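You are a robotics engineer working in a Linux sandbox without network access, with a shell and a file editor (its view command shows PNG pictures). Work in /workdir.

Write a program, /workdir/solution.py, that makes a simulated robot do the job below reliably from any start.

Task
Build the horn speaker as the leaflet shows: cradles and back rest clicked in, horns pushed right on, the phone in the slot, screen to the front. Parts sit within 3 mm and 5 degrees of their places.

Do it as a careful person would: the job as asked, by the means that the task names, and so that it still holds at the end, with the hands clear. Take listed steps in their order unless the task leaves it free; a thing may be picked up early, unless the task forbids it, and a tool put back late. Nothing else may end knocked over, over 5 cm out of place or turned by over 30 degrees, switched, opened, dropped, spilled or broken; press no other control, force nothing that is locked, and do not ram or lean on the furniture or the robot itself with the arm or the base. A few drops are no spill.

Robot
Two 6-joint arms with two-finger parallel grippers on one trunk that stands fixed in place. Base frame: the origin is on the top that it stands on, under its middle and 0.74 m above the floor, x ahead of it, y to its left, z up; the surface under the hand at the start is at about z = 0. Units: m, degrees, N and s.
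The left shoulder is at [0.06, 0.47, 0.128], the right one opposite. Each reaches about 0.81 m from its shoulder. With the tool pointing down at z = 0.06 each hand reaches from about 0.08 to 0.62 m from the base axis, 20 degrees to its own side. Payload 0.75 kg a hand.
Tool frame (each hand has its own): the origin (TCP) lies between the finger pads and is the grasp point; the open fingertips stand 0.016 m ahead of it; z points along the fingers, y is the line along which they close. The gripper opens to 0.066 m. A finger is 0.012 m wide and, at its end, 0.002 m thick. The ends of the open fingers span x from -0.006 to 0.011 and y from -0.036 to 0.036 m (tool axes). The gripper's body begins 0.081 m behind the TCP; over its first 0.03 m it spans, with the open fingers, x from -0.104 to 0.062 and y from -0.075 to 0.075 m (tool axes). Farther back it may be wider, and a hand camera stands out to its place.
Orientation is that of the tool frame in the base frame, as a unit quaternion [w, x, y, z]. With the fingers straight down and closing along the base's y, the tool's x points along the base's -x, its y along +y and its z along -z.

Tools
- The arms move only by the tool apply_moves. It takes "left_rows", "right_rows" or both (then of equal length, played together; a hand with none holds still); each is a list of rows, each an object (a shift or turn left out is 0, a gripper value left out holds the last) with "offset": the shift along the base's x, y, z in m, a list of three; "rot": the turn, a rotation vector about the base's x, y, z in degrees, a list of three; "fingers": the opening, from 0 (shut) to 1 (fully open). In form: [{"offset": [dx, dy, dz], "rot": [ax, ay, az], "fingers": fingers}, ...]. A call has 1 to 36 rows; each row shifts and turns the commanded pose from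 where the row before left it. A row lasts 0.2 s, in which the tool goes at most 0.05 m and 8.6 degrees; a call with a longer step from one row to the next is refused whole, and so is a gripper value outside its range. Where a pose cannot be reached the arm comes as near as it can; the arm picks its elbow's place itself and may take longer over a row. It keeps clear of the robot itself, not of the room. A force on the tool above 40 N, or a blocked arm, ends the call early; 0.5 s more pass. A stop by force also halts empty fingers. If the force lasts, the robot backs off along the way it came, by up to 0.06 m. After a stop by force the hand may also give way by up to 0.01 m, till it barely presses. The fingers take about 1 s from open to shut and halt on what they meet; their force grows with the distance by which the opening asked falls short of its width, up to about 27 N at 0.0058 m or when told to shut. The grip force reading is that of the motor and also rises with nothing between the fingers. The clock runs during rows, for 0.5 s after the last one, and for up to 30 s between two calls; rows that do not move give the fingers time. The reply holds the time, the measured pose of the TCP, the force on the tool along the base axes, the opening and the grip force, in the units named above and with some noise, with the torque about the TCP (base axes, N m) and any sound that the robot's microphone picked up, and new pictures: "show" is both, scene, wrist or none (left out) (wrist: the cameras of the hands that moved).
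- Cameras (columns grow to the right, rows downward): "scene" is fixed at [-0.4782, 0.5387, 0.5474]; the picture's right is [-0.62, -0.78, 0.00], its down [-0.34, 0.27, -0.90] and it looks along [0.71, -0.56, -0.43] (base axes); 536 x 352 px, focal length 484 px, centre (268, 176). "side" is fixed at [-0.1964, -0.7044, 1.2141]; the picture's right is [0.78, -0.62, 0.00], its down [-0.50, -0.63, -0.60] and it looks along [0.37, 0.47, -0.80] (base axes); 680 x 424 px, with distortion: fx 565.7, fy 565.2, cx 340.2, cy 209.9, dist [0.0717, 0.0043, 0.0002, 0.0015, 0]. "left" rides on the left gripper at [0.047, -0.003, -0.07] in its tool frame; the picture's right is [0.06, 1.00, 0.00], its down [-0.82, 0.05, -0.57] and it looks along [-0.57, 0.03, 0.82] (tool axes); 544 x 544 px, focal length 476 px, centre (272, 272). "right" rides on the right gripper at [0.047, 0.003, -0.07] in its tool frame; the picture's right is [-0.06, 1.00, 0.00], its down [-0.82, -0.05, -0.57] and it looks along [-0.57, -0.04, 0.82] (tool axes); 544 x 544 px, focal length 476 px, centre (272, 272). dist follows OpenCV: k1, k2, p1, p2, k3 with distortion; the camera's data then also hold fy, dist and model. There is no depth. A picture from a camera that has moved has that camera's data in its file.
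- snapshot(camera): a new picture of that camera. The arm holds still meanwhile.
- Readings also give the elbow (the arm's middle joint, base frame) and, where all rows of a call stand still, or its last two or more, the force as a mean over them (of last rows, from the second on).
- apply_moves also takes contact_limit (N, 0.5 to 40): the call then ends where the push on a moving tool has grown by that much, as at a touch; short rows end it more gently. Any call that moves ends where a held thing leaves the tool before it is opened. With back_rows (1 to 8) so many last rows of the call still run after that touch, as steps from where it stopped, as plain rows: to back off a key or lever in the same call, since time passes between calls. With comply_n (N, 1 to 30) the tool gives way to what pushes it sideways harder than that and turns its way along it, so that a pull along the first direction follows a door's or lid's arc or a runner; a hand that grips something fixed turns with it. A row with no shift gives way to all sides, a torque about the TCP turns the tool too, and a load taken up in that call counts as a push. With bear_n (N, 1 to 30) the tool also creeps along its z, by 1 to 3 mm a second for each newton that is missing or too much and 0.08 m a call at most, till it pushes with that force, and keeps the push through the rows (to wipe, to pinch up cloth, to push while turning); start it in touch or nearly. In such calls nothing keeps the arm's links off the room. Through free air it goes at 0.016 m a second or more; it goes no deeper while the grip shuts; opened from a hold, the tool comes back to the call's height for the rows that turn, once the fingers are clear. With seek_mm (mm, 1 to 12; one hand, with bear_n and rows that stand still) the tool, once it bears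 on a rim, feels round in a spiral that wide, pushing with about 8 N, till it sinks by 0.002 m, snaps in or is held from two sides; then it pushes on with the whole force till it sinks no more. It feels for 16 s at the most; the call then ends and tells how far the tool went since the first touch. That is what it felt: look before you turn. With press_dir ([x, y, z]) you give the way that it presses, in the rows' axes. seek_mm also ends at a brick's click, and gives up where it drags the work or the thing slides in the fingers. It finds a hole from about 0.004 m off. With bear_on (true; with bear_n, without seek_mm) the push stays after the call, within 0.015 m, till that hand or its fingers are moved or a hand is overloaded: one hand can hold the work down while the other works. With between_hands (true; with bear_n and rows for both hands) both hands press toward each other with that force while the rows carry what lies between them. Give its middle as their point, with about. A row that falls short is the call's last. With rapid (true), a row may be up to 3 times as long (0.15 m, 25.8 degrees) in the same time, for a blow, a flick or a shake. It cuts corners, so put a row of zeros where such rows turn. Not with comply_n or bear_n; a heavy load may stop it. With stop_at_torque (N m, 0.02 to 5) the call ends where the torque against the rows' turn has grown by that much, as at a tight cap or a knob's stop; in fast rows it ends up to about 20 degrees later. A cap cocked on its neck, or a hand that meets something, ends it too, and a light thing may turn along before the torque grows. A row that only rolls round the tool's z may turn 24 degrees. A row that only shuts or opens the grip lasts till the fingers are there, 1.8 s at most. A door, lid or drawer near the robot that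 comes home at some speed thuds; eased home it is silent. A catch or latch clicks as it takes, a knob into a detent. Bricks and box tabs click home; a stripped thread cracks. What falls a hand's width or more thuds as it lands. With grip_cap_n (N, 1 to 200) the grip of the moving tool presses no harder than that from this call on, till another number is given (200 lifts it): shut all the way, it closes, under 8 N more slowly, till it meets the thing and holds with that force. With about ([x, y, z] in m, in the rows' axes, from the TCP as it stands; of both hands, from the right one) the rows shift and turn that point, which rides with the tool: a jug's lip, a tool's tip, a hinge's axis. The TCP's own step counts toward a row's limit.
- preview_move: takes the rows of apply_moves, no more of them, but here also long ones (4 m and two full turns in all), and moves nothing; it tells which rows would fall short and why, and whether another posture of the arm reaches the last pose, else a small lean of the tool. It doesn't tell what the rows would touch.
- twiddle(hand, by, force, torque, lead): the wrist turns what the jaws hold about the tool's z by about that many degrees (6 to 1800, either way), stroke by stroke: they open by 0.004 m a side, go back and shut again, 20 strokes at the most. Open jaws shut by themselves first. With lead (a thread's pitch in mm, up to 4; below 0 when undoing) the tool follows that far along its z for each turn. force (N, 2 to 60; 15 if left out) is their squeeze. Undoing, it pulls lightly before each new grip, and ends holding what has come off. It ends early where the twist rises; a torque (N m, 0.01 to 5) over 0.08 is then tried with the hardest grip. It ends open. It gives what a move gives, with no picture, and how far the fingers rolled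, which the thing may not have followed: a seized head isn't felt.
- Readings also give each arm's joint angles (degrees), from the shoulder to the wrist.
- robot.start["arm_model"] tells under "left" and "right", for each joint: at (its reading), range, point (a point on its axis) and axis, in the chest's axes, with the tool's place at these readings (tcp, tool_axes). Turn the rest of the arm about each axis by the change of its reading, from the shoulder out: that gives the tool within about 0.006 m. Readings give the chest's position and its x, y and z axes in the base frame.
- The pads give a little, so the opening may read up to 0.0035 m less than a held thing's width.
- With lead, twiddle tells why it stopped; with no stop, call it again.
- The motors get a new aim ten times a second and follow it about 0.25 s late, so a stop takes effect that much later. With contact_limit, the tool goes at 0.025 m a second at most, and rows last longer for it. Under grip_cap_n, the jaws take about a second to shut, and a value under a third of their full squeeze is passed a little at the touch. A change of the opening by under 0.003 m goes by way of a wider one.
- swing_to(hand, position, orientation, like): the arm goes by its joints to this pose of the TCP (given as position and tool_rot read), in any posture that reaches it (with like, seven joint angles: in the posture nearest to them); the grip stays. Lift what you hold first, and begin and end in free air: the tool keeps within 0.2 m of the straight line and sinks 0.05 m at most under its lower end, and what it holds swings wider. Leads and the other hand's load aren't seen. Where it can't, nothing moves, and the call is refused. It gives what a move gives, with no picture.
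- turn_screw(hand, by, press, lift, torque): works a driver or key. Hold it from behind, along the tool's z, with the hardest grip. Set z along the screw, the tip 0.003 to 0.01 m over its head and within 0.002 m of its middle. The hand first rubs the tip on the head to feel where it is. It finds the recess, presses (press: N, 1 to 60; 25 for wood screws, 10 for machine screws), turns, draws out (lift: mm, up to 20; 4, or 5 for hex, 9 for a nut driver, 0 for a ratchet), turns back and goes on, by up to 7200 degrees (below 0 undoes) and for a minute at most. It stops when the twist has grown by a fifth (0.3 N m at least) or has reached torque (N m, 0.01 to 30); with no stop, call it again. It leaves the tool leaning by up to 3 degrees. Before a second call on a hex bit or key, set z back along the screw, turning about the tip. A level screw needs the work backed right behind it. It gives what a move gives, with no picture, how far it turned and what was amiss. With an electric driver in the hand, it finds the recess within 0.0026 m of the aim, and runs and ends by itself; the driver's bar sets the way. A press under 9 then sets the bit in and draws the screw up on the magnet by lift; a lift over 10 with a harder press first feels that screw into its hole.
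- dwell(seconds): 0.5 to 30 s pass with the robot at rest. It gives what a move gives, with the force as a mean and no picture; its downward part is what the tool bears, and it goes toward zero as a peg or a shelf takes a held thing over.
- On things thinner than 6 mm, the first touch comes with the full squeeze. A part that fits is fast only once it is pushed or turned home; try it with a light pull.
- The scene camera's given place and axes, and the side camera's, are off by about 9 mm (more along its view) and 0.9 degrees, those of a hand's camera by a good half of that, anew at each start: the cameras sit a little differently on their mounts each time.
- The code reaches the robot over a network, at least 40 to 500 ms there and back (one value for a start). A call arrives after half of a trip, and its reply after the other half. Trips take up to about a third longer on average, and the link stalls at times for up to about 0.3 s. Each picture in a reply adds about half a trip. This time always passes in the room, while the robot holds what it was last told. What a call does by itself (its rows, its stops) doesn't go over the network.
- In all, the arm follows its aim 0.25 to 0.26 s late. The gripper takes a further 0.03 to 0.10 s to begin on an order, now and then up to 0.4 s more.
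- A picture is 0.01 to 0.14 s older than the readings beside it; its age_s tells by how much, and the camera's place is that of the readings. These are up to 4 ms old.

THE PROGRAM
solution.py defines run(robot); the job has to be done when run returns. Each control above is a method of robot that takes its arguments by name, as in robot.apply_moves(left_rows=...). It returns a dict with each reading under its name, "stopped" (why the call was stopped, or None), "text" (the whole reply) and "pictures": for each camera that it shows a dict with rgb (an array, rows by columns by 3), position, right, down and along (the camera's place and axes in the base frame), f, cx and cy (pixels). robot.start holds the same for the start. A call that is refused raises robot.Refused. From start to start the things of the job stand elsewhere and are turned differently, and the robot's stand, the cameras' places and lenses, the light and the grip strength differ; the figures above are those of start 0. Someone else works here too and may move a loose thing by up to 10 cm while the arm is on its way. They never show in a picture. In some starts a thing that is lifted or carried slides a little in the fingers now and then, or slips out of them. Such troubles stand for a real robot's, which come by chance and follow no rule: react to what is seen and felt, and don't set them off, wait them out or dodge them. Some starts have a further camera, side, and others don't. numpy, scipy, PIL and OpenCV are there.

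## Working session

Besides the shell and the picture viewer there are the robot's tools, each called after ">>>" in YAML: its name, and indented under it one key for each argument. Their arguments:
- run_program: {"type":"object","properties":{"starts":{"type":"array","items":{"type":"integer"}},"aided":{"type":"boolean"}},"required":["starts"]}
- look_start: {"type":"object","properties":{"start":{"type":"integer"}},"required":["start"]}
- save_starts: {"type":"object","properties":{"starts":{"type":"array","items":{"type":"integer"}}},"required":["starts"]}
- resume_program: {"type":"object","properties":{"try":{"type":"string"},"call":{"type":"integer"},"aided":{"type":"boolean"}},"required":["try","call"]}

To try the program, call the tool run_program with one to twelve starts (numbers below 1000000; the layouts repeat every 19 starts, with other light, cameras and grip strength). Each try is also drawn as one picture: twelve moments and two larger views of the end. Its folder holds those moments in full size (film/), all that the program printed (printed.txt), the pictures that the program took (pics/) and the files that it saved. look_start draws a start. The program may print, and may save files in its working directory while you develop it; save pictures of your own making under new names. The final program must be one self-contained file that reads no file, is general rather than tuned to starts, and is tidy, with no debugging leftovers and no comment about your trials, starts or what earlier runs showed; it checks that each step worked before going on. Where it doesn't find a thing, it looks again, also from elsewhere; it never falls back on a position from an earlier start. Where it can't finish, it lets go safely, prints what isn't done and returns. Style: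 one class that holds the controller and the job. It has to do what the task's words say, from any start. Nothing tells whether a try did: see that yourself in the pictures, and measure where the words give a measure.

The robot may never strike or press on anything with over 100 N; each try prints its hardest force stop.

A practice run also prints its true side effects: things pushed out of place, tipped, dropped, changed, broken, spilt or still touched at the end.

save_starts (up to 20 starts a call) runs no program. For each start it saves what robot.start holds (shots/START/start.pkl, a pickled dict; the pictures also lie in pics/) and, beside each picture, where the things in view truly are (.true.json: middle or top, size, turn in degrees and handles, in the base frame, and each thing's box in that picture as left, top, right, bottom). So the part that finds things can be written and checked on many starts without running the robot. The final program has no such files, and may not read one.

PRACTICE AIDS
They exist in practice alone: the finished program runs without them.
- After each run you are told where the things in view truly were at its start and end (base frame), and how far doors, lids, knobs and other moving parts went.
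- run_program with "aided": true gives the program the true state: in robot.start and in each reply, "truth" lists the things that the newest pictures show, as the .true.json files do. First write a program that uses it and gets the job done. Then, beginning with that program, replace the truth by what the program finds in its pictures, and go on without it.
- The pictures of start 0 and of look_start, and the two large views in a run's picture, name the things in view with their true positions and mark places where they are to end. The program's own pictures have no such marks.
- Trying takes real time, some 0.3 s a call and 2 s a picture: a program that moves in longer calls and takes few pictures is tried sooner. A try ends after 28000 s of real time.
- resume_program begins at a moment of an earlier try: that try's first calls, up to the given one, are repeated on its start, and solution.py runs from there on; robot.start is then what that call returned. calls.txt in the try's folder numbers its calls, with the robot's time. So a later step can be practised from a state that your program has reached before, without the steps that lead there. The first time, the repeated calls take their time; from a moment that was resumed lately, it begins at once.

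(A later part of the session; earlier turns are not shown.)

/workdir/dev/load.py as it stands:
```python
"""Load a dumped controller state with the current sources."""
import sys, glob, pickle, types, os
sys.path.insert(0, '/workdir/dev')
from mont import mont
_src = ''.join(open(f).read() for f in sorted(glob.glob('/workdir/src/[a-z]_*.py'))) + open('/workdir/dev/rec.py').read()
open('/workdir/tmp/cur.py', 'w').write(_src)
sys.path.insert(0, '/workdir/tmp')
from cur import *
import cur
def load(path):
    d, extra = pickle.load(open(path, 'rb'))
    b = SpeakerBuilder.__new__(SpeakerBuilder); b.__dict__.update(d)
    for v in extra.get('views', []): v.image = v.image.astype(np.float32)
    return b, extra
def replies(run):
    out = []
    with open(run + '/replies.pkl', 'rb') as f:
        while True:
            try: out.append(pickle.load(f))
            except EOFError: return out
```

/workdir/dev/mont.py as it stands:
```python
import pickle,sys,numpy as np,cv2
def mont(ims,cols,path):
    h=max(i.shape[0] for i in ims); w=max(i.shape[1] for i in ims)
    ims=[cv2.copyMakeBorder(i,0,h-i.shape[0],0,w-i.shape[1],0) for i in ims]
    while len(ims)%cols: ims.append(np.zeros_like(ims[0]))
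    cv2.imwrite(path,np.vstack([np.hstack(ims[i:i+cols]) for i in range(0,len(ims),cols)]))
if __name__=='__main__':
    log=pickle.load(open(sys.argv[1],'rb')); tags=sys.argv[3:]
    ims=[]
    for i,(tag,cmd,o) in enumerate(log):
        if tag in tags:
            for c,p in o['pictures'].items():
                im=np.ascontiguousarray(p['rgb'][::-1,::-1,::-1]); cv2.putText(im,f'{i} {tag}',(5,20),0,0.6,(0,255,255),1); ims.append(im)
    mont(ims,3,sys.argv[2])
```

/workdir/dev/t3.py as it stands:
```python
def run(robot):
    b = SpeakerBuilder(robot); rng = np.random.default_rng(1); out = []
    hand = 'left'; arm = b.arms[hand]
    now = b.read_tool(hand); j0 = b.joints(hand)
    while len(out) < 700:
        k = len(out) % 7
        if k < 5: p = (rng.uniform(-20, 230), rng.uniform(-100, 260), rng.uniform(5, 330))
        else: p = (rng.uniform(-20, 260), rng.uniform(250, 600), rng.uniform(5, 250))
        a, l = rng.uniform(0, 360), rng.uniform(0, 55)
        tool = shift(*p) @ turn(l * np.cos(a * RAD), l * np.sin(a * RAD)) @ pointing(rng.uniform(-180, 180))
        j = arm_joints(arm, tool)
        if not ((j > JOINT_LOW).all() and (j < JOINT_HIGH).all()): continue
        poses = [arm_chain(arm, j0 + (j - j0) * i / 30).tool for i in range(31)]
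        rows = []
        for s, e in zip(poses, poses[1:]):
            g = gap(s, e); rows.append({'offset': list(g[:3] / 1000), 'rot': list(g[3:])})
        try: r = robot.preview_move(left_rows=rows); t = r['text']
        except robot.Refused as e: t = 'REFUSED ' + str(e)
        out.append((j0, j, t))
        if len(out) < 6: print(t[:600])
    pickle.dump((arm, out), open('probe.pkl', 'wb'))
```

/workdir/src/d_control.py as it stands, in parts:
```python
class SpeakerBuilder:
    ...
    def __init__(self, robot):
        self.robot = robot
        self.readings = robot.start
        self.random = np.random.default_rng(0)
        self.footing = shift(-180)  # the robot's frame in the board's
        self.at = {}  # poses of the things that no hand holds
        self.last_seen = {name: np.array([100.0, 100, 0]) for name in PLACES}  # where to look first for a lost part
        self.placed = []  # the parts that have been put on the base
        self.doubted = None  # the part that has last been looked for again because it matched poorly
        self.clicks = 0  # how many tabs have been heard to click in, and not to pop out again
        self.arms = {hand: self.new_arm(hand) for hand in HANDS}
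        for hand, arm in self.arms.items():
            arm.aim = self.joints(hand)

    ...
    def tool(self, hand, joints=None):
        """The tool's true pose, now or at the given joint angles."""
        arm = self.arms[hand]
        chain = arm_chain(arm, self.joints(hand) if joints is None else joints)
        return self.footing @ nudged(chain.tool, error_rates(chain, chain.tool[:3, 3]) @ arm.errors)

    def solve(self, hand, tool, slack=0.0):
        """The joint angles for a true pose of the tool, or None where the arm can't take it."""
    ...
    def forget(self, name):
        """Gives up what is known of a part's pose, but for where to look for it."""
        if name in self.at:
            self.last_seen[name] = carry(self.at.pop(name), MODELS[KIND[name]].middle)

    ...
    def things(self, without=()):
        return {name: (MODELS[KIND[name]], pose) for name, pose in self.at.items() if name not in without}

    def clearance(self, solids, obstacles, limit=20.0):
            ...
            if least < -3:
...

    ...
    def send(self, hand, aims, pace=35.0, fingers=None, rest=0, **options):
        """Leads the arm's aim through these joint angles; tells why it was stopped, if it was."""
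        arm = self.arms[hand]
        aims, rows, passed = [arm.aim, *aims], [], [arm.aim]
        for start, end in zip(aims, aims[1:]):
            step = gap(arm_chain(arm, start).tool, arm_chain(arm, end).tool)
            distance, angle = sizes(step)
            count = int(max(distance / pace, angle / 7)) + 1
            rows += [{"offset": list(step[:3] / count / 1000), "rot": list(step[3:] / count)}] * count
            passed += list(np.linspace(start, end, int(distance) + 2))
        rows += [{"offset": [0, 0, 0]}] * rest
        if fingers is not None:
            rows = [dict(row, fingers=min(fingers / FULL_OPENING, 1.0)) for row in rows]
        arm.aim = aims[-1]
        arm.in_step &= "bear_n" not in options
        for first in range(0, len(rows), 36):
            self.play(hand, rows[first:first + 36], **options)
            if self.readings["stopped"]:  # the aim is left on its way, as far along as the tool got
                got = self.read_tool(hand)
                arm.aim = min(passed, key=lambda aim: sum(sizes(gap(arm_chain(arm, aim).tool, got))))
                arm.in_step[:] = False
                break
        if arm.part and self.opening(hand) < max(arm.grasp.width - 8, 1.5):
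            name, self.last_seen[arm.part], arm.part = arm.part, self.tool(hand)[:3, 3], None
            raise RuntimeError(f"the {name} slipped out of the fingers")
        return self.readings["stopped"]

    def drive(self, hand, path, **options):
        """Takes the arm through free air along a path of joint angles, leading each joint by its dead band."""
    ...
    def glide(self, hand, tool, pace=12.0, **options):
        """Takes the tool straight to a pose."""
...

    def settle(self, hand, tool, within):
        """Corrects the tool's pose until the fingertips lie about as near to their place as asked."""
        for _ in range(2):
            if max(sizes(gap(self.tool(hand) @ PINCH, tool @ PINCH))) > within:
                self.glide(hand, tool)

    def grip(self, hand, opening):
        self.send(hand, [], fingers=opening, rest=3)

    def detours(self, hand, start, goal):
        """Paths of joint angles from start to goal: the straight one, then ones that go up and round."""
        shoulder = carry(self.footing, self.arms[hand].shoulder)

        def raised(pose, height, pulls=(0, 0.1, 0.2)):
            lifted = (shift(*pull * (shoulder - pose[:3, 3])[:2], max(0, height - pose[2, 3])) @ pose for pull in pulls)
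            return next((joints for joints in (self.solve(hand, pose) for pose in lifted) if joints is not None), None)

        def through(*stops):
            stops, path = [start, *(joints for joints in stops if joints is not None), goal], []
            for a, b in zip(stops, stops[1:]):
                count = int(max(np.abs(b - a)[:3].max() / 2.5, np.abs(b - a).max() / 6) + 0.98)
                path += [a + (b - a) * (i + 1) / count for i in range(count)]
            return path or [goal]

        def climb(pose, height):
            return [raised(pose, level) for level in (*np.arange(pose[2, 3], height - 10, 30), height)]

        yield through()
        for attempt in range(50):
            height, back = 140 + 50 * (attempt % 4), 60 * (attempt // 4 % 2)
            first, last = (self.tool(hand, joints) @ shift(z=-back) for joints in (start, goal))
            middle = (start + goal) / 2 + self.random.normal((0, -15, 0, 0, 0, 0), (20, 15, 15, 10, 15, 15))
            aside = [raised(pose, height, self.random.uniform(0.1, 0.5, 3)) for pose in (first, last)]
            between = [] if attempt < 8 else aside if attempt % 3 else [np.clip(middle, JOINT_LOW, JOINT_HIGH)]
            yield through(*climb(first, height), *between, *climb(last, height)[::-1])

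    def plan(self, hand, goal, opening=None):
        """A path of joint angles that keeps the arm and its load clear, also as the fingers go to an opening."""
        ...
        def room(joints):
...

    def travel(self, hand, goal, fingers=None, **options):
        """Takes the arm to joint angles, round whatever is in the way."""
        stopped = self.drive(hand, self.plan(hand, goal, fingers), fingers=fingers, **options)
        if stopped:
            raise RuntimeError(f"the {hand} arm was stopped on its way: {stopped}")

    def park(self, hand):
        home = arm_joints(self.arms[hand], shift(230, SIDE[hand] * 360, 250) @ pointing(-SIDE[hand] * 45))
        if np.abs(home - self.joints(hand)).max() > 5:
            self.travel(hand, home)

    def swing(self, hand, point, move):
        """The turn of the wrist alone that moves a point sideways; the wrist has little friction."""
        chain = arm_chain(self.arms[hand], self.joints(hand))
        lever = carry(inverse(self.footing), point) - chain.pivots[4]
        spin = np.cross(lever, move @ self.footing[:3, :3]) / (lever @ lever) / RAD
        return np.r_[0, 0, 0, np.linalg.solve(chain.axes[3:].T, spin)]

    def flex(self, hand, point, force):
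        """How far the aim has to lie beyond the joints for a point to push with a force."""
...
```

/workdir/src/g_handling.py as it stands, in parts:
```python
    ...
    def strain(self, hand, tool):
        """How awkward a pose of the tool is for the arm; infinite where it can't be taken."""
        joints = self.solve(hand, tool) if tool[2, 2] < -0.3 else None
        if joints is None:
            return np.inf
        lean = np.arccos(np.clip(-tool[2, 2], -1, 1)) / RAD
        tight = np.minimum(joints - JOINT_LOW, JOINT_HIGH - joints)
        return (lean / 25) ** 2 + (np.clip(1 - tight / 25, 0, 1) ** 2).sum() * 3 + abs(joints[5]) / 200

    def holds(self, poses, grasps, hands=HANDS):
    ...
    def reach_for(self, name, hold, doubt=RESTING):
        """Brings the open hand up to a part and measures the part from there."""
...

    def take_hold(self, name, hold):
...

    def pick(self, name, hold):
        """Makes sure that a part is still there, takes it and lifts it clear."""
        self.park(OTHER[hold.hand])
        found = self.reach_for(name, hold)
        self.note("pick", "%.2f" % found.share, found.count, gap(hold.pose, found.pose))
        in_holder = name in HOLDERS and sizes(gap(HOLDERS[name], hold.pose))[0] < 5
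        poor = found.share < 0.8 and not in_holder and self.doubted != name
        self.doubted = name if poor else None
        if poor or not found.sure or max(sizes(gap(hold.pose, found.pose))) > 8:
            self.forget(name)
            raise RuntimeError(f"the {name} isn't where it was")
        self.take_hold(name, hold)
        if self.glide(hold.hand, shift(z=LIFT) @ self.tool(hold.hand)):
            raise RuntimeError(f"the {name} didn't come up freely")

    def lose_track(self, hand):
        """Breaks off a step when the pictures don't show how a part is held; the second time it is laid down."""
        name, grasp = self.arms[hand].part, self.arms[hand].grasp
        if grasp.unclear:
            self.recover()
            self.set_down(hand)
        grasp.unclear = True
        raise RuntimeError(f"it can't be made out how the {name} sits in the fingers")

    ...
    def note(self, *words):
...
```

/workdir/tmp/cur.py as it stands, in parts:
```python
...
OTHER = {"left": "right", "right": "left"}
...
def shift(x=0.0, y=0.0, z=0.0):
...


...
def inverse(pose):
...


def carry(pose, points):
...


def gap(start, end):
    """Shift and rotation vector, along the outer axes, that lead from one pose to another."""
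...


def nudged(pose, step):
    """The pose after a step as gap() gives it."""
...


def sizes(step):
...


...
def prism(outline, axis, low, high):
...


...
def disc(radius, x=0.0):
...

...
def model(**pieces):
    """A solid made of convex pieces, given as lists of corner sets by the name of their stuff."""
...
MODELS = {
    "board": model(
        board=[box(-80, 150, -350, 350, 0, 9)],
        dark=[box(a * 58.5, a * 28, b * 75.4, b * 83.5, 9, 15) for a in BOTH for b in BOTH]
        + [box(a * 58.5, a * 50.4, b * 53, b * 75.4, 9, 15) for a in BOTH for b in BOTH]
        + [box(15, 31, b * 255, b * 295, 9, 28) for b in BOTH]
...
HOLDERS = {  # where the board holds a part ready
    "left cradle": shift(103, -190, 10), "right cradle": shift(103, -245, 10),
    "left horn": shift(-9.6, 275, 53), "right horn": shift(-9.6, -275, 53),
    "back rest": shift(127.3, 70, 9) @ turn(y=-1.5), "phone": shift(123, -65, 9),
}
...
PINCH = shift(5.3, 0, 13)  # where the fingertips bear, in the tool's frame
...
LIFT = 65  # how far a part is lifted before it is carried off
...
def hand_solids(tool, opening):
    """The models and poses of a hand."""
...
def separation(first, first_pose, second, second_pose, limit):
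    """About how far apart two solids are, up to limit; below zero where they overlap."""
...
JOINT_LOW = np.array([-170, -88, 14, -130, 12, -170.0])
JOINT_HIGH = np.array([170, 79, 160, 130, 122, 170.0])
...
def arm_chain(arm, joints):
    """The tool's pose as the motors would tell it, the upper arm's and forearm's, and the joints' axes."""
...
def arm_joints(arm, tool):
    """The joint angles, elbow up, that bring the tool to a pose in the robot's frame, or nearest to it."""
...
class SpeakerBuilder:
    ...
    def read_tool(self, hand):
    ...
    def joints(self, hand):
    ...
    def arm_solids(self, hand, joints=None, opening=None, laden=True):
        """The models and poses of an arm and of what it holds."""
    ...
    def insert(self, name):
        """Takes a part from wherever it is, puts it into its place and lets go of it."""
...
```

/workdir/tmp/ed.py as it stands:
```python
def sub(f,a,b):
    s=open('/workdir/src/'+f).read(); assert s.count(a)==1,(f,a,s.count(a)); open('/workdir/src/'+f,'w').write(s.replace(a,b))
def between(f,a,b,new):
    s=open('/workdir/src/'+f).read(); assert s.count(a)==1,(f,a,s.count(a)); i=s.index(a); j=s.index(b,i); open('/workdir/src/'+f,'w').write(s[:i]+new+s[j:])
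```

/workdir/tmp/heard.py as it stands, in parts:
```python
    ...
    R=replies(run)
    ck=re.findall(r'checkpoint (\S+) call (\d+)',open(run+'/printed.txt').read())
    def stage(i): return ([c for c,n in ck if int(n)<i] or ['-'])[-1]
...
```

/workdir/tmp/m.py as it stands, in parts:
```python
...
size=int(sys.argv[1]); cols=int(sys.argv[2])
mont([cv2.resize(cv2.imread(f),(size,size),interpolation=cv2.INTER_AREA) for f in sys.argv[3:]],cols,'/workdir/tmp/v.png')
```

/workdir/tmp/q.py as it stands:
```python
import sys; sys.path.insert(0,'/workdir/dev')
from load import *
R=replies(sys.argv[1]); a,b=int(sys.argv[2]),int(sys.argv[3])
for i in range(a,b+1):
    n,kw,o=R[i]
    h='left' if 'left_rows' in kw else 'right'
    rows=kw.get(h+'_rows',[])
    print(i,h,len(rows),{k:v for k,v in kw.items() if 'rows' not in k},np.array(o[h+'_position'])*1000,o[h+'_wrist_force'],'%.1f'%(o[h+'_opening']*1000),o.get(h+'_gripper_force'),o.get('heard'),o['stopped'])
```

```bash
cd /workdir && cat > tmp/pr.py <<'EOF'
import sys,re; sys.path.insert(0,'/workdir/dev')
from load import *
import collections
arm,out=pickle.load(open('runs/032_start13/probe.pkl','rb'))
print(collections.Counter(re.sub(r'[\d.]+','#',re.search(r'\(row \d+: ([^;]*)',t).group(1)) if 'row ' in t and '(' in t else t for _,_,t in out))
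post=model(robot=[prism(disc(1), 2, 0, 700)])
def feats(j):
    ch=arm_chain(arm,j); T=ch.tool
    P=np.vstack([carry(p,s.outline) for s,p in hand_solids(T,66).values()])
    F=carry(ch.fore,MODELS['link'].outline)
    r=np.hypot(P[:,0],P[:,1]); k=r.argmin()
    w=ch.pivots[4]
    stand=MODELS['stand']
    sep=min(separation(s,p,stand,np.eye(4),150) for s,p in [*hand_solids(T,66).values(),(MODELS['link'],ch.fore)])
    return r[k],P[k],np.hypot(*w[:2]),w,np.hypot(F[:,0],F[:,1]).min(),sep,T[:3,3]
good=[];bad=[]
for j0,j,t in out:
    m=re.search(r'\(row (\d+): ([^;]*)',t)
    if not m: good.append(feats(j))
    elif 'body' in m.group(2):
        r=int(m.group(1)); f=feats(j0+(j-j0)*r/30); bad.append(f)
bad.sort(key=lambda f:-f[5])
for f in bad[:60]: print('bad  handr %.0f at %s wrist r %.0f %s fore %.0f sep %.0f tcp %s'%(f[0],f[1].round(),f[2],f[3].round(),f[4],f[5],f[6].round()))
good.sort(key=lambda f:f[5])
for f in good[:30]: print('good handr %.0f at %s wrist r %.0f %s fore %.0f sep %.0f tcp %s'%(f[0],f[1].round(),f[2],f[3].round(),f[4],f[5],f[6].round()))
print(len(bad),len(good))
EOF
python3 tmp/pr.py
```

```text
Counter({'every row is in reach': 574, "the arm would meet the robot's body": 126})
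bad  handr 543 at [-10. 543. 188.] wrist r 652 [-21. 651. 280.] fore 377 sep 34 tcp [-27. 570.  98.]
bad  handr 408 at [188. 362. 177.] wrist r 473 [256. 398. 265.] fore 432 sep 33 tcp [187. 478.  96.]
bad  handr 472 at [264. 391. 116.] wrist r 577 [312. 486. 223.] fore 445 sep 29 tcp [188. 500.  67.]
bad  handr 223 at [117. 190. 229.] wrist r 269 [151. 223. 200.] fore 230 sep 26 tcp [ 84. 343.  54.]
bad  handr 195 at [ 44. 190. 230.] wrist r 237 [ 60. 230. 223.] fore 207 sep 23 tcp [ 86. 347.  63.]
bad  handr 180 at [ 35. 176. 120.] wrist r 272 [141. 233. 196.] fore 233 sep 22 tcp [ 59. 330.  42.]
bad  handr 214 at [  2. 214. 157.] wrist r 347 [  1. 347. 204.] fore 312 sep 19 tcp [ 75. 299.  25.]
bad  handr 374 at [185. 325. 141.] wrist r 435 [294. 321. 183.] fore 399 sep 18 tcp [199. 426.  43.]
bad  handr 401 at [167. 365. 168.] wrist r 515 [255. 447. 242.] fore 444 sep 17 tcp [208. 489.  53.]
bad  handr 469 at [197. 426. 167.] wrist r 565 [238. 513. 272.] fore 417 sep 16 tcp [196. 470.  82.]
bad  handr 263 at [ 67. 254. 111.] wrist r 323 [ 86. 311. 213.] fore 288 sep 16 tcp [102. 313.  14.]
bad  handr 285 at [147. 244.  85.] wrist r 376 [262. 270. 172.] fore 346 sep 16 tcp [135. 346.  38.]
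bad  handr 246 at [-15. 245. 175.] wrist r 307 [-29. 306. 274.] fore 273 sep 15 tcp [ 22. 349.  86.]
bad  handr 572 at [ 47. 570.  44.] wrist r 739 [112. 731. 178.] fore 527 sep 15 tcp [ 77. 592.  38.]
bad  handr 291 at [-30. 290. 174.] wrist r 375 [-74. 367. 291.] fore 339 sep 15 tcp [-27. 372.  97.]
bad  handr 336 at [142. 305. 142.] wrist r 399 [172. 360. 242.] fore 363 sep 14 tcp [174. 360.  42.]
bad  handr 221 at [ 78. 206. 139.] wrist r 326 [ 49. 322. 216.] fore 300 sep 13 tcp [ 53. 327.  17.]
bad  handr 477 at [206. 430.  97.] wrist r 547 [299. 458. 163.] fore 451 sep 13 tcp [185. 553.  29.]
bad  handr 446 at [ 83. 439. 285.] wrist r 562 [ 86. 555. 373.] fore 236 sep 13 tcp [ 63. 490. 186.]
bad  handr 554 at [ 62. 551. 129.] wrist r 641 [ 57. 639. 241.] fore 369 sep 13 tcp [ 54. 598.  46.]
bad  handr 554 at [ 63. 550.  80.] wrist r 635 [128. 622. 185.] fore 432 sep 12 tcp [ 14. 609.  21.]
bad  handr 482 at [ 12. 482. 284.] wrist r 550 [-83. 544. 313.] fore 415 sep 12 tcp [ 51. 548. 165.]
bad  handr 464 at [-67. 459. 193.] wrist r 588 [-47. 586. 264.] fore 374 sep 12 tcp [-71. 497.  87.]
bad  handr 499 at [-63. 495. 117.] wrist r 635 [-107.  626.  151.] fore 489 sep 12 tcp [ 34. 595.  13.]
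bad  handr 438 at [176. 401. 178.] wrist r 512 [194. 473. 266.] fore 438 sep 11 tcp [193. 485.  67.]
bad  handr 433 at [205. 382. 124.] wrist r 540 [272. 467. 218.] fore 441 sep 11 tcp [197. 423.  38.]
bad  handr 467 at [146. 444. 132.] wrist r 660 [212. 624. 235.] fore 422 sep 10 tcp [161. 474. 114.]
bad  handr 270 at [ 26. 269. 185.] wrist r 357 [-24. 356. 292.] fore 324 sep 10 tcp [ 40. 344. 103.]
bad  handr 509 at [163. 482. 157.] wrist r 588 [157. 566. 238.] fore 351 sep 8 tcp [212. 556.  46.]
bad  handr 31 at [26. 17. 83.] wrist r 174 [174.  -5. 242.] fore 138 sep 7 tcp [63. 13. 77.]
bad  handr 246 at [-19. 246. 203.] wrist r 378 [-34. 377. 255.] fore 342 sep 5 tcp [ -0. 344.  61.]
bad  handr 362 at [ 74. 354. 271.] wrist r 447 [ 21. 447. 365.] fore 414 sep 1 tcp [ 61. 499. 176.]
bad  handr 499 at [-26. 499. 188.] wrist r 604 [-36. 603. 285.] fore 359 sep -1 tcp [ -7. 533. 100.]
bad  handr 242 at [ 70. 232.  35.] wrist r 363 [ 66. 357. 214.] fore 333 sep -1 tcp [101. 246.  52.]
bad  handr 510 at [ 37. 509. 206.] wrist r 586 [ 47. 584. 294.] fore 269 sep -3 tcp [ 80. 588.  97.]
bad  handr 431 at [ 46. 429. 263.] wrist r 524 [ -2. 524. 364.] fore 363 sep -3 tcp [ 43. 494. 172.]
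bad  handr 22 at [-14.  17. 225.] wrist r 139 [ 44. 132. 339.] fore 117 sep -4 tcp [ -6.  54. 162.]
bad  handr 465 at [ 42. 463. 212.] wrist r 515 [ 34. 514. 318.] fore 279 sep -5 tcp [ 93. 530. 128.]
bad  handr 439 at [ 26. 438. 247.] wrist r 557 [ 15. 557. 333.] fore 288 sep -5 tcp [ -9. 482. 149.]
bad  handr 414 at [204. 360. 248.] wrist r 455 [228. 393. 220.] fore 423 sep -6 tcp [150. 527.  95.]
bad  handr 6 at [  6.   1. 125.] wrist r 109 [106. -25. 229.] fore 73 sep -6 tcp [71. 52. 48.]
bad  handr 440 at [200. 392.  66.] wrist r 566 [309. 475. 169.] fore 455 sep -6 tcp [179. 446.  19.]
bad  handr 9 at [  6.  -7. 135.] wrist r 92 [ 33. -86. 256.] fore 7 sep -6 tcp [ 24. -86.  56.]
bad  handr 10 at [-10.   0. 239.] wrist r 29 [ 27. -11. 219.] fore 2 sep -7 tcp [107.  36.  42.]
bad  handr 290 at [-26. 289. 214.] wrist r 371 [ 68. 365. 289.] fore 348 sep -7 tcp [ -7. 432. 117.]
bad  handr 308 at [ 89. 295. 191.] wrist r 394 [132. 371. 307.] fore 360 sep -8 tcp [ 77. 375. 115.]
bad  handr 506 at [147. 484. 152.] wrist r 645 [216. 608. 159.] fore 485 sep -9 tcp [ 91. 565.   9.]
bad  handr 357 at [ 65. 351. 128.] wrist r 458 [127. 440. 220.] fore 426 sep -9 tcp [222. 375.  57.]
bad  handr 481 at [-57. 478. 175.] wrist r 587 [-85. 581. 275.] fore 400 sep -10 tcp [ 23. 530. 115.]
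bad  handr 15 at [ -0. -15. 124.] wrist r 92 [ 84. -39. 207.] fore 52 sep -10 tcp [ 61. -37.   9.]
bad  handr 11 at [  1.  10. 175.] wrist r 77 [ 67.  38. 260.] fore 41 sep -10 tcp [68. 46. 61.]
bad  handr 33 at [ 23. -23.  65.] wrist r 168 [ 126. -111.  237.] fore 83 sep -10 tcp [ 46. -56.  63.]
bad  handr 461 at [ 63. 456. 190.] wrist r 619 [-19. 618. 312.] fore 342 sep -10 tcp [ 50. 490. 175.]
bad  handr 3 at [  3.   0. 262.] wrist r 31 [ -1. -31. 390.] fore 28 sep -10 tcp [ -4. -32. 190.]
bad  handr 2 at [ -2.   0. 175.] wrist r 153 [128.  84. 280.] fore 118 sep -11 tcp [ 20. -30. 157.]
bad  handr 313 at [ 22. 312. 212.] wrist r 427 [ 24. 427. 304.] fore 401 sep -11 tcp [ 72. 358. 122.]
bad  handr 34 at [33.  8. 45.] wrist r 181 [130. 127. 201.] fore 143 sep -11 tcp [70. 20. 43.]
bad  handr 313 at [  4. 313. 217.] wrist r 385 [ 33. 383. 306.] fore 366 sep -12 tcp [ 60. 384. 108.]
bad  handr 1 at [  0.  -1. 120.] wrist r 83 [ 75.  37. 235.] fore 48 sep -12 tcp [ 55. -19.  44.]
bad  handr 2 at [  0.  -2. 320.] wrist r 32 [ 10. -31. 287.] fore 17 sep -12 tcp [108.  -9. 115.]
good handr 286 at [ 58. 280. 118.] wrist r 446 [ 58. 443. 263.] fore 435 sep -24 tcp [ 63. 317. 108.]
good handr 356 at [131. 331. 219.] wrist r 435 [125. 417. 338.] fore 403 sep -19 tcp [117. 409. 139.]
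good handr 367 at [ 98. 353. 201.] wrist r 491 [115. 477. 268.] fore 428 sep -16 tcp [216. 434. 102.]
good handr 6 at [ -5.  -4. 315.] wrist r 86 [-67.  53. 397.] fore 54 sep -15 tcp [ 71.  86. 257.]
good handr 1 at [ -1.   1. 313.] wrist r 40 [-38.  11. 460.] fore 9 sep -15 tcp [ 56. -36. 290.]
good handr 450 at [134. 430. 125.] wrist r 587 [273. 519. 268.] fore 426 sep -13 tcp [131. 467. 138.]
good handr 500 at [-30. 499. 199.] wrist r 612 [-60. 609. 285.] fore 379 sep -12 tcp [  8. 527. 115.]
good handr 15 at [ 12.   9. 157.] wrist r 151 [125. -85. 232.] fore 84 sep -11 tcp [31. 31. 98.]
good handr 1 at [  1.   0. 319.] wrist r 50 [-14. -48. 392.] fore 23 sep -10 tcp [ 36.  -3. 204.]
good handr 6 at [ -4.   4. 187.] wrist r 50 [-29.  41. 291.] fore 18 sep -9 tcp [100.   4. 143.]
good handr 11 at [  4. -10. 222.] wrist r 83 [ 82. -11. 323.] fore 52 sep -8 tcp [ 12. -27. 137.]
good handr 291 at [ 25. 290. 143.] wrist r 445 [105. 433. 287.] fore 413 sep -7 tcp [ 16. 328. 143.]
good handr 347 at [ 98. 333. 247.] wrist r 472 [ 78. 466. 305.] fore 442 sep -7 tcp [111. 360. 138.]
good handr 30 at [-10. -28. 135.] wrist r 88 [-13. -87. 296.] fore 28 sep -7 tcp [ 16. -86.  98.]
good handr 2 at [  0.   2. 301.] wrist r 33 [ 29.  16. 277.] fore 1 sep -6 tcp [54. 72. 87.]
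good handr 2 at [ -0.   2. 311.] wrist r 31 [ 31.  -4. 408.] fore 1 sep -6 tcp [ 16.  -8. 209.]
good handr 247 at [ 35. 245. 145.] wrist r 312 [ 97. 297. 229.] fore 276 sep -5 tcp [ 82. 313.  30.]
good handr 5 at [  5.  -1. 148.] wrist r 47 [ 42. -21. 144.] fore 13 sep -3 tcp [204.   5.  29.]
good handr 41 at [35. 20. 86.] wrist r 121 [119. -20. 159.] fore 86 sep -3 tcp [ 72. 101.   8.]
good handr 2 at [ -2.   1. 168.] wrist r 98 [-27.  94. 277.] fore 68 sep -3 tcp [-17. 130.  80.]
good handr 1 at [ -0.   0. 293.] wrist r 50 [-35. -35. 400.] fore 2 sep -3 tcp [ 70. -73. 235.]
good handr 33 at [ -7. -33. 111.] wrist r 70 [ 47. -52. 214.] fore 19 sep -2 tcp [ 38. -92.  19.]
good handr 2 at [  0.   2. 475.] wrist r 33 [-33.   2. 441.] fore 3 sep -2 tcp [128.  -4. 324.]
good handr 22 at [ 20. -11. 251.] wrist r 67 [-15. -65. 350.] fore 24 sep -2 tcp [ 35. -82. 157.]
good handr 277 at [ 76. 266. 251.] wrist r 412 [ 73. 406. 275.] fore 388 sep -1 tcp [145. 330. 105.]
good handr 521 at [ 65. 517. 295.] wrist r 669 [ 56. 667. 297.] fore 363 sep -0 tcp [112. 530. 163.]
good handr 25 at [  4. -24. 189.] wrist r 66 [ 24. -61. 187.] fore 2 sep 1 tcp [177. -44.  61.]
good handr 43 at [-23.  36. 391.] wrist r 183 [-110.  146.  433.] fore 152 sep 1 tcp [ 27. 137. 288.]
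good handr 28 at [ -1.  28. 178.] wrist r 74 [ 10.  74. 161.] fore 50 sep 2 tcp [138. 122.  15.]
good handr 6 at [ -6.   0. 207.] wrist r 125 [124.  18. 270.] fore 95 sep 2 tcp [ 21. -63. 120.]
126 574
```

```bash
cd /workdir && cat >> tmp/pr.py <<'EOF'
print('----')
R=replies('runs/031_start13'); b,_=load('runs/031_start13/ck_08_back_rest.pkl')
for i in (289,292,293,294):
    b.readings=R[i][2]; j=b.joints('left'); print(j, feats(j))
    for n,(s,p) in b.arm_solids('left').items(): print('   ',n,separation(s,p,MODELS['stand'],b.at['stand'],150))
print(b.at['stand'],b.footing)
EOF
python3 tmp/pr.py | sed -n '/----/,$p'; ls runs/031_start13/film runs/031_start13/*.jpg | head -60
```

```text
----
[-94.15  34.34  84.42   5.68 106.01  -2.55] (np.float64(3.1272379853907775), array([ -3.08,   0.54, 219.67]), np.float64(45.55153433338129), array([ 28.39,  35.62, 236.18]), np.float64(16.808172071965203), np.float64(-1.4464768274133064), array([ 57.5, 174.1,  95.2]))
    hand 7.072604626569756
    finger+ 71.66581072884237
    finger- 60.45572674108902
    forearm 19.01324493713831
[-94.13  34.44  84.5    5.7  105.92  -2.72] (np.float64(2.8396031421195875), array([ -2.8 ,   0.48, 218.44]), np.float64(45.64225916050742), array([ 28.56,  35.61, 235.06]), np.float64(16.730057124916268), np.float64(-1.2066514628659277), array([ 57.7, 174.3,  94.3]))
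    hand 7.333055983566979
    finger+ 70.65904173228996
    finger- 61.02004901802138
    forearm 18.890360938923664
[-94.12  34.41  84.56   5.71 105.88  -2.71] (np.float64(2.7828863435154814), array([ -2.7 ,   0.68, 218.34]), np.float64(45.86086834711776), array([ 28.66,  35.81, 234.96]), np.float64(16.914216570500088), np.float64(-1.0688436173952311), array([ 57.8, 174.5,  94.2]))
    hand 7.472770563211014
    finger+ 70.64870358366584
    finger- 61.00811705327543
    forearm 18.995238383700325
[-94.12  34.44  84.58   5.71 105.84  -2.72] (np.float64(2.7828863435154467), array([ -2.7 ,   0.68, 218.04]), np.float64(45.860868347117666), array([ 28.66,  35.81, 234.66]), np.float64(16.90014990883801), np.float64(-1.1454106928839423), array([ 57.8, 174.5,  93.9]))
    hand 7.4052526688526115
    finger+ 70.37429339047182
    finger- 60.7313001827342
    forearm 18.825744700489054
[[   1.     -0.01    0.   -181.1 ]
 [   0.01    1.      0.    -53.75]
 [   0.      0.      1.      0.  ]
 [   0.      0.      0.      1.  ]] [[   1.     -0.01    0.   -181.1 ]
 [   0.01    1.      0.    -53.75]
 [   0.      0.      1.      0.  ]
 [   0.      0.      0.      1.  ]]
runs/031_start13/m01_aside_29_0.jpg
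runs/031_start13/m01_aside_38_0.jpg
runs/031_start13/m02_left_cradle_54_0.jpg
runs/031_start13/m02_left_cradle_70_0.jpg
runs/031_start13/m02_left_cradle_70_1.jpg
runs/031_start13/m02_left_cradle_70_2.jpg
runs/031_start13/m03_right_cradle_108_0.jpg
runs/031_start13/m03_right_cradle_108_1.jpg
runs/031_start13/m03_right_cradle_108_2.jpg
runs/031_start13/m03_right_cradle_92_0.jpg
runs/031_start13/m04_duct_126_0.jpg
runs/031_start13/m04_duct_140_0.jpg
runs/031_start13/m04_duct_140_1.jpg
runs/031_start13/m04_duct_140_2.jpg
runs/031_start13/m05_left_horn_162_0.jpg
runs/031_start13/m05_left_horn_174_0.jpg
runs/031_start13/m05_left_horn_174_1.jpg
runs/031_start13/m06_right_horn_198_0.jpg
runs/031_start13/m06_right_horn_208_0.jpg
runs/031_start13/m06_right_horn_208_1.jpg
runs/031_start13/m07_fast_242_0.jpg
runs/031_start13/m07_fast_250_0.jpg
runs/031_start13/m08_back_rest_290_0.jpg
runs/031_start13/m09_back_rest_301_0.jpg
runs/031_start13/m10_back_rest_312_0.jpg
runs/031_start13/m11_back_rest_323_0.jpg
runs/031_start13/m12_back_rest_334_0.jpg
runs/031_start13/m13_back_rest_345_0.jpg
runs/031_start13/m14_back_rest_356_0.jpg
runs/031_start13/m15_back_rest_367_0.jpg
runs/031_start13/m16_back_rest_378_0.jpg
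runs/031_start13/m17_back_rest_389_0.jpg

runs/031_start13/film:
00_0s.png
01_26s.png
02_58s.png
03_136s.png
04_188s.png
05_240s.png
06_307s.png
07_392s.png
08_491s.png
09_680s.png
10_842s.png
11_1037s.png
```

```bash
cd /workdir && cat > tmp/st.py <<'EOF'
import sys,re; sys.path.insert(0,'/workdir/dev')
from load import *
for run,i in (('runs/031_start17',238),('runs/031_start1',349),('runs/031_start13',63),('runs/031_start18',38)):
    R=replies(run); b,_=load(sorted(glob.glob(run+'/ck_*'))[0])
    n,kw,o=R[i]; h='left' if 'left_rows' in kw else 'right'; arm=b.arms[h]
    b.readings=R[i-1][2]; T=b.read_tool(h); print(run,h,len(kw[h+'_rows']),'start',b.joints(h), 'prev rows',[len(R[k][1].get(h+'_rows',[])) for k in range(i-3,i)])
    s=[]
    for r in kw[h+'_rows']:
        T=nudged(T,np.r_[1000*np.array(r['offset']),r.get('rot',[0,0,0])]); w=T[:3,3]-arm.lengths[2]*T[:3,2]-arm.shoulder
        s.append(np.linalg.norm(w)-arm.lengths[:2].sum())
    print(np.array(s).round(0), arm_joints(arm,T))
    b.readings=o; print(' end',b.joints(h), gap(b.read_tool(h),T))
EOF
python3 tmp/st.py
```

```text
runs/031_start17 left 36 start [-61.37  43.34  40.45   1.23  95.36 -57.81] prev rows [3, 3, 9]
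[-35. -33. -31. -29. -26. -23. -21. -18. -16. -14. -12. -10.  -8.  -6.  -5.  -5.  -4.  -3.  -2.  -3.  -3.  -3.  -3.  -4.  -4.  -4.  -4.  -4.  -4.  -4.  -4.  -5.  -5.
  -5.  -5.  -5.] [-69.35  45.52  14.82  -5.19 107.19 -69.17]
 end [-56.21  18.4    1.99 -21.33 106.93 -68.99] [  32.24 -166.73 -286.54   40.32    8.82    0.09]
runs/031_start1 left 36 start [-64.16  53.92  33.86   2.59  93.91  28.01] prev rows [2, 1, 3]
[-23. -20. -20. -18. -17. -15. -14. -12. -11. -10.  -8.  -7.  -6.  -5.  -4.  -3.  -2.  -1.  -0.   1.  -1.  -2.  -4.  -7.  -9. -12. -16. -19. -23. -27. -31. -36. -41.
 -46. -51. -57.] [-74.3   26.4   49.97   3.56 101.58  16.02]
 end [-44.4   29.12   2.62  11.01 108.94  15.49] [-203.37 -139.86 -224.26   29.83   24.02  -34.51]
runs/031_start13 right 19 start [ 81.9   51.29  26.71  -9.83 104.3  -97.35] prev rows [3, 10, 36]
[-21. -25. -28. -32. -36. -40. -33. -29. -24. -20. -16. -12.  -9.  -6.  -3.  -0.   2.   4.   6.] [ 81.1   74.06   0.    -9.77 108.16 -98.3 ]
 end [ 81.73  70.3    6.39  -9.64 105.48 -97.69] [ 7.34  7.01 -4.05 -0.11  0.04 -0.49]
runs/031_start18 right 3 start [ 82.06  68.11   9.18  -9.25 103.57 -96.14] prev rows [10, 36, 36]
[0. 3. 4.] [ 81.96  73.72   0.    -9.7  107.07 -96.85]
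 end [ 82.03  70.85   4.52  -9.33 105.45 -96.49] [ 2.5   6.16 -4.89 -0.04 -0.27 -0.07]
```

```bash
cd /workdir && cat > tmp/st.py <<'EOF'
import sys,re; sys.path.insert(0,'/workdir/dev')
from load import *
for run,i in (('runs/031_start17',238),('runs/031_start1',349)):
    R=replies(run); b,_=load(sorted(glob.glob(run+'/ck_*'))[0])
    n,kw,o=R[i]; h='left' if 'left_rows' in kw else 'right'; arm=b.arms[h]
    b.readings=R[i-1][2]; T=b.read_tool(h); print(run,h,len(kw[h+'_rows']),'start',T[:3,3])
    s=[]
    for r in kw[h+'_rows']:
        T=nudged(T,np.r_[1000*np.array(r['offset']),r.get('rot',[0,0,0])]); s.append(T[:3,3])
    print(np.array(s).round(0).T)
    print(o['text'][-700:]); print(o['stopped'], R[i-1][2]['time_s'], o['time_s'])
EOF
python3 tmp/st.py; python3 tmp/q.py runs/031_start17 236 243;  python3 tmp/q.py runs/031_start1 347 354
```

```text
runs/031_start17 left 36 start [308.7  23.2 183.2]
[[309. 307. 306. 302. 298. 292. 286. 278. 268. 258. 246. 234. 219. 204. 187. 179. 170. 160. 151. 160. 168. 180. 188. 196. 203. 209. 214. 219. 222. 225. 227. 229. 230.
  230. 229. 228.]
 [ 23.  23.  24.  25.  28.  33.  39.  47.  57.  69.  83.  98. 114. 132. 151. 162. 172. 183. 193. 179. 164. 145. 129. 113.  98.  83.  69.  56.  43.  31.  20.   9.  -1.
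   -9. -17. -24.]
 [188. 211. 234. 266. 297. 329. 360. 391. 421. 451. 480. 508. 534. 560. 583. 594. 605. 616. 626. 614. 602. 581. 565. 548. 530. 511. 491. 471. 451. 430. 408. 386. 364.
  342. 319. 296.]]
angles: [56.3, 7.0, 0.0, 13.6, 21.3, 106.7, 68.8]
left_elbow: [0.1116, 0.3896, 0.4194]
left hand out of reach, approached as far as the arm can: row 16 (row 16: the arm is stretched; short by 0.019 m and 2.0 degrees)
right_position: [0.2293, -0.357, 0.2582]
right_tool_rot: [0.008, -0.383, 0.924, 0.008]
right_wrist_force: [-0.1, 1.0, -0.1]
right_wrist_torque: [-0.05, -0.04, -0.03]
right_opening: 0.0661
right_gripper_force: 0.1
right_joint angles: [32.9, -29.8, 0.0, 112.1, 0.7, 96.6, -12.0]
right_elbow: [-0.0238, -0.5223, 0.4175]
left joints allow a turn about the tool's z of: [240.0, -100.0]
chest position: [-0.0, -0.0001, 0.128]
chest axes: [[1.0, 0.0, 0.0], [0.0, 1.0, 0.0], [0.0, 0.0, 1.0]]
None 690.6 696.5
runs/031_start1 left 36 start [303.9 -13.1 120.3]
[[303. 303. 313. 323. 336. 347. 358. 368. 376. 383. 388. 392. 394. 395. 394. 391. 387. 381. 373. 363. 367. 370. 367. 362. 355. 346. 336. 324. 311. 296. 281. 264. 246.
  228. 209. 189.]
 [-12. -12.  -6.  -1.   8.  18.  30.  44.  58.  74.  92. 110. 129. 149. 170. 191. 213. 235. 258. 280. 263. 246. 225. 204. 185. 166. 148. 132. 116. 103.  90.  80.  71.
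   64.  58.  55.]
 [131. 140. 161. 182. 209. 236. 263. 290. 317. 343. 369. 395. 419. 444. 467. 490. 512. 533. 553. 572. 557. 541. 523. 505. 486. 467. 448. 429. 409. 390. 370. 350. 331.
  311. 292. 273.]]
 angles: [44.5, 18.6, 0.0, 12.5, -11.2, 109.7, -15.7]
left_elbow: [0.1685, 0.363, 0.3921]
left hand out of reach, approached as far as the arm can: row 17 (row 17: the arm is stretched; short by 0.011 m and 1.0 degrees)
right_position: [0.2296, -0.358, 0.2582]
right_tool_rot: [0.008, -0.381, 0.925, 0.003]
right_wrist_force: [0.1, 0.1, 0.6]
right_wrist_torque: [0.01, -0.02, -0.06]
right_opening: 0.0661
right_gripper_force: 0.1
right_joint angles: [33.2, -29.8, 0.0, 112.1, 0.2, 96.7, -11.5]
right_elbow: [-0.0194, -0.5255, 0.4175]
left joints allow a turn about the tool's z of: [160.0, -190.0]
chest position: [-0.0001, -0.0, 0.128]
chest axes: [[1.0, 0.0, 0.0], [0.0, 1.0, 0.0], [0.0, 0.0, 1.0]]
None 879.6 889.1
236 left 3 {} [308.1  25.  120.5] [-0.2, 1.3, 0.5] 42.8 33.3 None None
237 left 9 {} [308.7  23.2 183.2] [-2.2, 5.0, -1.3] 42.8 33.3 None None
238 left 36 {} [195.6 142.3 583. ] [0.4, -0.5, -1.0] 42.8 32.9 None None
239 left 6 {} [181.3 124.2 478.5] [0.1, 1.0, -1.9] 42.8 32.6 None None
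240 left 36 {} [206.5   5.3 236.2] [-0.7, 4.2, -2.3] 42.8 32.5 None None
241 left 11 {} [214.9 -33.8 158.4] [-1.4, 5.0, -2.0] 42.8 33.2 None None
242 right 16 {} [ 303.5 -171.3  165.9] [-1.4, -1.1, 0.1] 66.1 0.0 None None
243 right 1 {'show': 'wrist'} [ 304.1 -170.9  165.5] [-2.0, -2.2, -0.1] 66.1 0.1 None None
347 left 1 {} [304.9 -14.4 120.6] [0.6, -1.6, 1.0] 27.8 0.0 None None
348 left 3 {} [303.9 -13.1 120.3] [0.1, -0.9, 3.6] 7.3 21.8 None None
349 left 36 {} [392.6 194.7 497.7] [0.1, -1.3, -1.0] 7.2 22.1 None None
350 left 1 {} [372.8 196.1 481.9] [2.6, -2.3, 2.7] 7.2 22.4 None None
351 left 36 {} [211.1  99.8 300.1] [0.3, -0.6, -0.1] 7.2 22.3 None None
352 left 11 {} [161.6  65.7 238.3] [-1.3, 2.1, -1.7] 7.2 22.2 None None
353 right 17 {} [262.1 -74.  201.3] [-2.2, -2.7, -0.9] 66.1 0.1 None None
354 right 1 {'show': 'wrist'} [262.2 -73.5 201.3] [-1.7, -3.1, -0.6] 66.1 0.0 None None
```

```bash
cd /workdir
grep -H -E "Trying again|Giving up" runs/02[6-9]_*/printed.txt runs/03[01]_*/printed.txt | sed 's/runs\///; s/\/printed.txt//' | uniq -c
```

```text
      3 026_start9:Trying again: the left arm can't reach.
      1 029_start1:Trying again: the duct has been moved.
      8 029_start1:Trying again: it can't be made out how the duct sits in the fingers.
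      1 029_start1:Giving up: it can't be made out how the duct sits in the fingers.
      2 029_start1:Trying again: there is no room to lay the duct down.
      1 029_start1:Giving up: there is no room to lay the duct down.
      1 029_start12:Trying again: the fingers missed the left horn.
      1 029_start12:Trying again: the right arm can't reach.
      6 029_start15:Trying again: the duct didn't go into its place.
      1 029_start15:Trying again: the duct has slid too far in the fingers.
      2 029_start15:Trying again: the duct didn't go into its place.
      1 029_start15:Giving up: the duct didn't go into its place.
      1 029_start2:Trying again: the right arm can't reach.
      1 029_start4:Trying again: the duct slipped out of the fingers.
      1 029_start5:Trying again: the duct isn't where it was.
      1 029_start5:Trying again: the fingers missed the right horn.
      1 029_start5:Trying again: the left arm can't reach.
      1 030_start0:Trying again: the left horn isn't where it was.
      1 030_start1:Trying again: the back rest can't be brought to its place as it lies.
      1 030_start1:Trying again: the fingers missed the back rest.
      1 030_start1:Trying again: the back rest isn't where it was.
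      6 030_start1:Trying again: the left arm finds no free way.
      1 030_start1:Giving up: the left arm finds no free way.
      2 030_start1:Trying again: the left arm finds no free way.
      1 030_start1:Giving up: the left arm finds no free way.
      2 030_start11:Trying again: the left horn slipped out of the fingers.
      1 030_start11:Trying again: the back rest has slid too far in the fingers.
      1 030_start11:Trying again: the back rest can't be brought to its place as it lies.
      1 030_start11:Trying again: the right arm finds no free way.
      1 030_start11:Trying again: the phone slipped out of the fingers.
      1 030_start13:Trying again: the left horn didn't go into its place.
      1 030_start13:Trying again: the back rest can't be brought to its place as it lies.
      2 030_start13:Trying again: the back rest is nowhere to be seen.
      6 030_start13:Trying again: the back rest can't be brought to its place as it lies.
      1 030_start13:Giving up: the back rest can't be brought to its place as it lies.
      1 030_start14:Trying again: the left horn didn't go into its place.
      1 030_start14:Trying again: the left cradle can't be brought to its place as it lies.
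      8 030_start14:Trying again: the left cradle is nowhere to be seen.
      1 030_start14:Giving up: the left cradle is nowhere to be seen.
      1 030_start15:Trying again: the left horn isn't where it was.
      1 030_start15:Trying again: the back rest isn't where it was.
      6 030_start15:Trying again: the left arm finds no free way.
      1 030_start15:Trying again: the back rest can't be brought to its place as it lies.
      1 030_start6:Trying again: the duct slipped out of the fingers.
      1 030_start6:Trying again: the right horn slipped out of the fingers.
      1 030_start7:Trying again: the left horn isn't where it was.
      6 030_start7:Trying again: the left arm finds no free way.
      1 030_start7:Trying again: the left horn can't be brought to its place as it lies.
      1 030_start7:Trying again: the fingers missed the right horn.
      1 030_start7:Trying again: the right arm finds no free way.
      9 030_start7:Trying again: the fingers missed the duct.
      1 030_start7:Giving up: the fingers missed the duct.
      1 030_start8:Trying again: the left cradle slipped out of the fingers.
      2 030_start8:Trying again: the fingers missed the left cradle.
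      1 030_start8:Trying again: the left cradle can't be brought to its place as it lies.
      1 030_start8:Trying again: the left horn didn't go into its place.
      1 031_start1:Trying again: the left arm can't reach.
      1 031_start11:Trying again: the right horn didn't go into its place.
      9 031_start13:Trying again: the fingers missed the back rest.
      1 031_start13:Giving up: the fingers missed the back rest.
      1 031_start14:Trying again: the right horn didn't go into its place.
      1 031_start14:Trying again: the phone slipped out of the fingers.
      1 031_start14:Trying again: the left arm was stopped on its way: stopped in row 1 (left hand): the held thing left the tool; the commanded pose is now the measured one.
      1 031_start16:Trying again: the right horn isn't where it was.
      1 031_start18:Trying again: the left arm can't reach.
```

```bash
cd /workdir && cat build.sh && cat > tmp/e1.py <<'EOF'
import sys; sys.path.insert(0,'/workdir/tmp')
from ed import *
# shortfall ends the chunks
sub('d_control.py','''            if self.readings["stopped"]:  # the aim is left on its way, as far along as the tool got
                got = self.read_tool(hand)
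''','''            if self.readings["stopped"] or "out of reach" in self.readings["text"]:
                got = self.read_tool(hand)  # the aim is left on its way, as far along as the tool got
''')
between('d_control.py','    def settle(','    def grip(','''    def settle(self, hand, tool, within):
        """Corrects the tool's pose until the fingertips lie about as near to their place as asked."""
        def miss():
            return max(sizes(gap(self.tool(hand) @ PINCH, tool @ PINCH)))

        for _ in range(2):
            if miss() > within:
                self.glide(hand, tool)
        if miss() > 6:
            raise RuntimeError(f"the {hand} hand can't get to where it is needed")

''')
sub('d_control.py','''            middle = (start + goal) / 2 + self.random.normal((0, -15, 0, 0, 0, 0), (20, 15, 15, 10, 15, 15))
''','''            stray = self.random.normal((0, -15, 10, 0, 0, 0), (20, 15, 15, 10, 15, 15)) * (0.4 + attempt / 50)
            middle = np.clip((start + goal) / 2 + stray, JOINT_LOW + (0, 0, 20, 0, 0, 0), JOINT_HIGH)
''')
sub('d_control.py','''aside if attempt % 3 else [np.clip(middle, JOINT_LOW, JOINT_HIGH)]''','''aside if attempt % 3 else [middle]''')
between('d_control.py','    def travel(','    def park(','''    def travel(self, hand, goal, fingers=None, **options):
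        """Takes the arm to joint angles, round whatever is in the way. The fingers move once they have room."""
        def cramped(joints):
            return fingers is not None and abs(fingers - self.opening(hand)) > 2 and any(
                self.clearance(hand_solids(self.tool(hand, joints), opening), self.things(), 8) < 7
                for opening in np.linspace(fingers, self.opening(hand), 3, endpoint=False))

        for _ in range(3):
            path = self.plan(hand, goal, fingers)
            early = len(list(itertools.takewhile(cramped, [self.joints(hand), *path][:-2])))
            stopped = early and self.drive(hand, path[:early])
            stopped = stopped or self.drive(hand, path[early:], fingers=fingers, **options)
            if stopped:
                raise RuntimeError(f"the {hand} arm was stopped on its way: {stopped}")
            if sizes(gap(self.tool(hand), self.tool(hand, goal)))[0] < 25:
                return
        raise RuntimeError(f"the {hand} hand can't get to where it is needed")

''')
sub('d_control.py','''        self.clicks = 0  #''','''        self.failed = []  # the hands and tool poses with which a part couldn't be taken
        self.clicks = 0  #''')
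sub('g_handling.py','''        return (lean / 25) ** 2 + (np.clip(1 - tight / 25, 0, 1) ** 2).sum() * 3 + abs(joints[5]) / 200
''','''        failures = sum(each == hand and max(sizes(gap(pose, tool))) < 25 for each, pose in self.failed)
        return (lean / 25) ** 2 + 3 * ((np.clip(1 - tight / 25, 0, 1) ** 2).sum() + failures) + abs(joints[5]) / 200
''')
between('g_handling.py','    def pick(','    def lose_track(','''    def pick(self, name, hold):
        """Makes sure that a part is still there, takes it and lifts it clear."""
        hand, failed = hold.hand, self.failed
        self.park(OTHER[hand])
        self.failed = [*failed, (hand, hold.pose @ inverse(hold.grasp.grip))]  # unless it turns out otherwise
        found = self.reach_for(name, hold)
        self.note("pick", "%.2f" % found.share, found.count, gap(hold.pose, found.pose))
        in_holder = name in HOLDERS and sizes(gap(HOLDERS[name], hold.pose))[0] < 5
        poor = found.share < 0.8 and not in_holder and self.doubted != name
        self.doubted = name if poor else None
        if poor or not found.sure or max(sizes(gap(hold.pose, found.pose))) > 8:
            self.failed = failed
            self.forget(name)
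            raise RuntimeError(f"the {name} isn't where it was")
        self.take_hold(name, hold)
        self.failed = failed
        lifts = [shift(z=height) @ self.tool(hand) for height in (LIFT, 55, 45, 35)]
        if self.glide(hand, next((tool for tool in lifts if self.solve(hand, tool) is not None), lifts[-1])):
            raise RuntimeError(f"the {name} didn't come up freely")

''')
EOF
python3 tmp/e1.py && grep -n "stand" src/*.py | cut -c1-170
```

```text
#!/bin/bash
cd /workdir; cat src/[a-z]_*.py > solution.py
for t in "$@"; do cat $t >> solution.py; done
python3 -c "compile(open('solution.py').read(),'solution.py','exec')"
src/a_geometry.py:213:    "stand": model(robot=[
src/a_geometry.py:218:KIND = {"board": "board", "base": "base", "leaflet": "leaflet", "stand": "stand", "duct": "duct",
src/a_geometry.py:252:RESTING = spread((2, 2, 0.4), (0.6, 0.6, 2))  # how far a part that lies or stands somewhere may be off
src/e_seeing.py:42:        """All that is known to stand before a view; poses overrides where things are."""
src/e_seeing.py:56:        return [name for name in self.at if name not in ["stand", "leaflet", *self.placed]]
src/e_seeing.py:223:            self.at.update({name: change @ self.at[name] for name in ("stand", "leaflet")})
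src/e_seeing.py:279:        self.footing = self.at["stand"] = change @ self.footing
src/f_finding.py:15:        """Finds the standing leaflet, which the arms have to keep clear of."""
src/h_job.py:5:        """Where a part belongs, as the base or the duct now stands, turned as like to a pose as it may be."""
```

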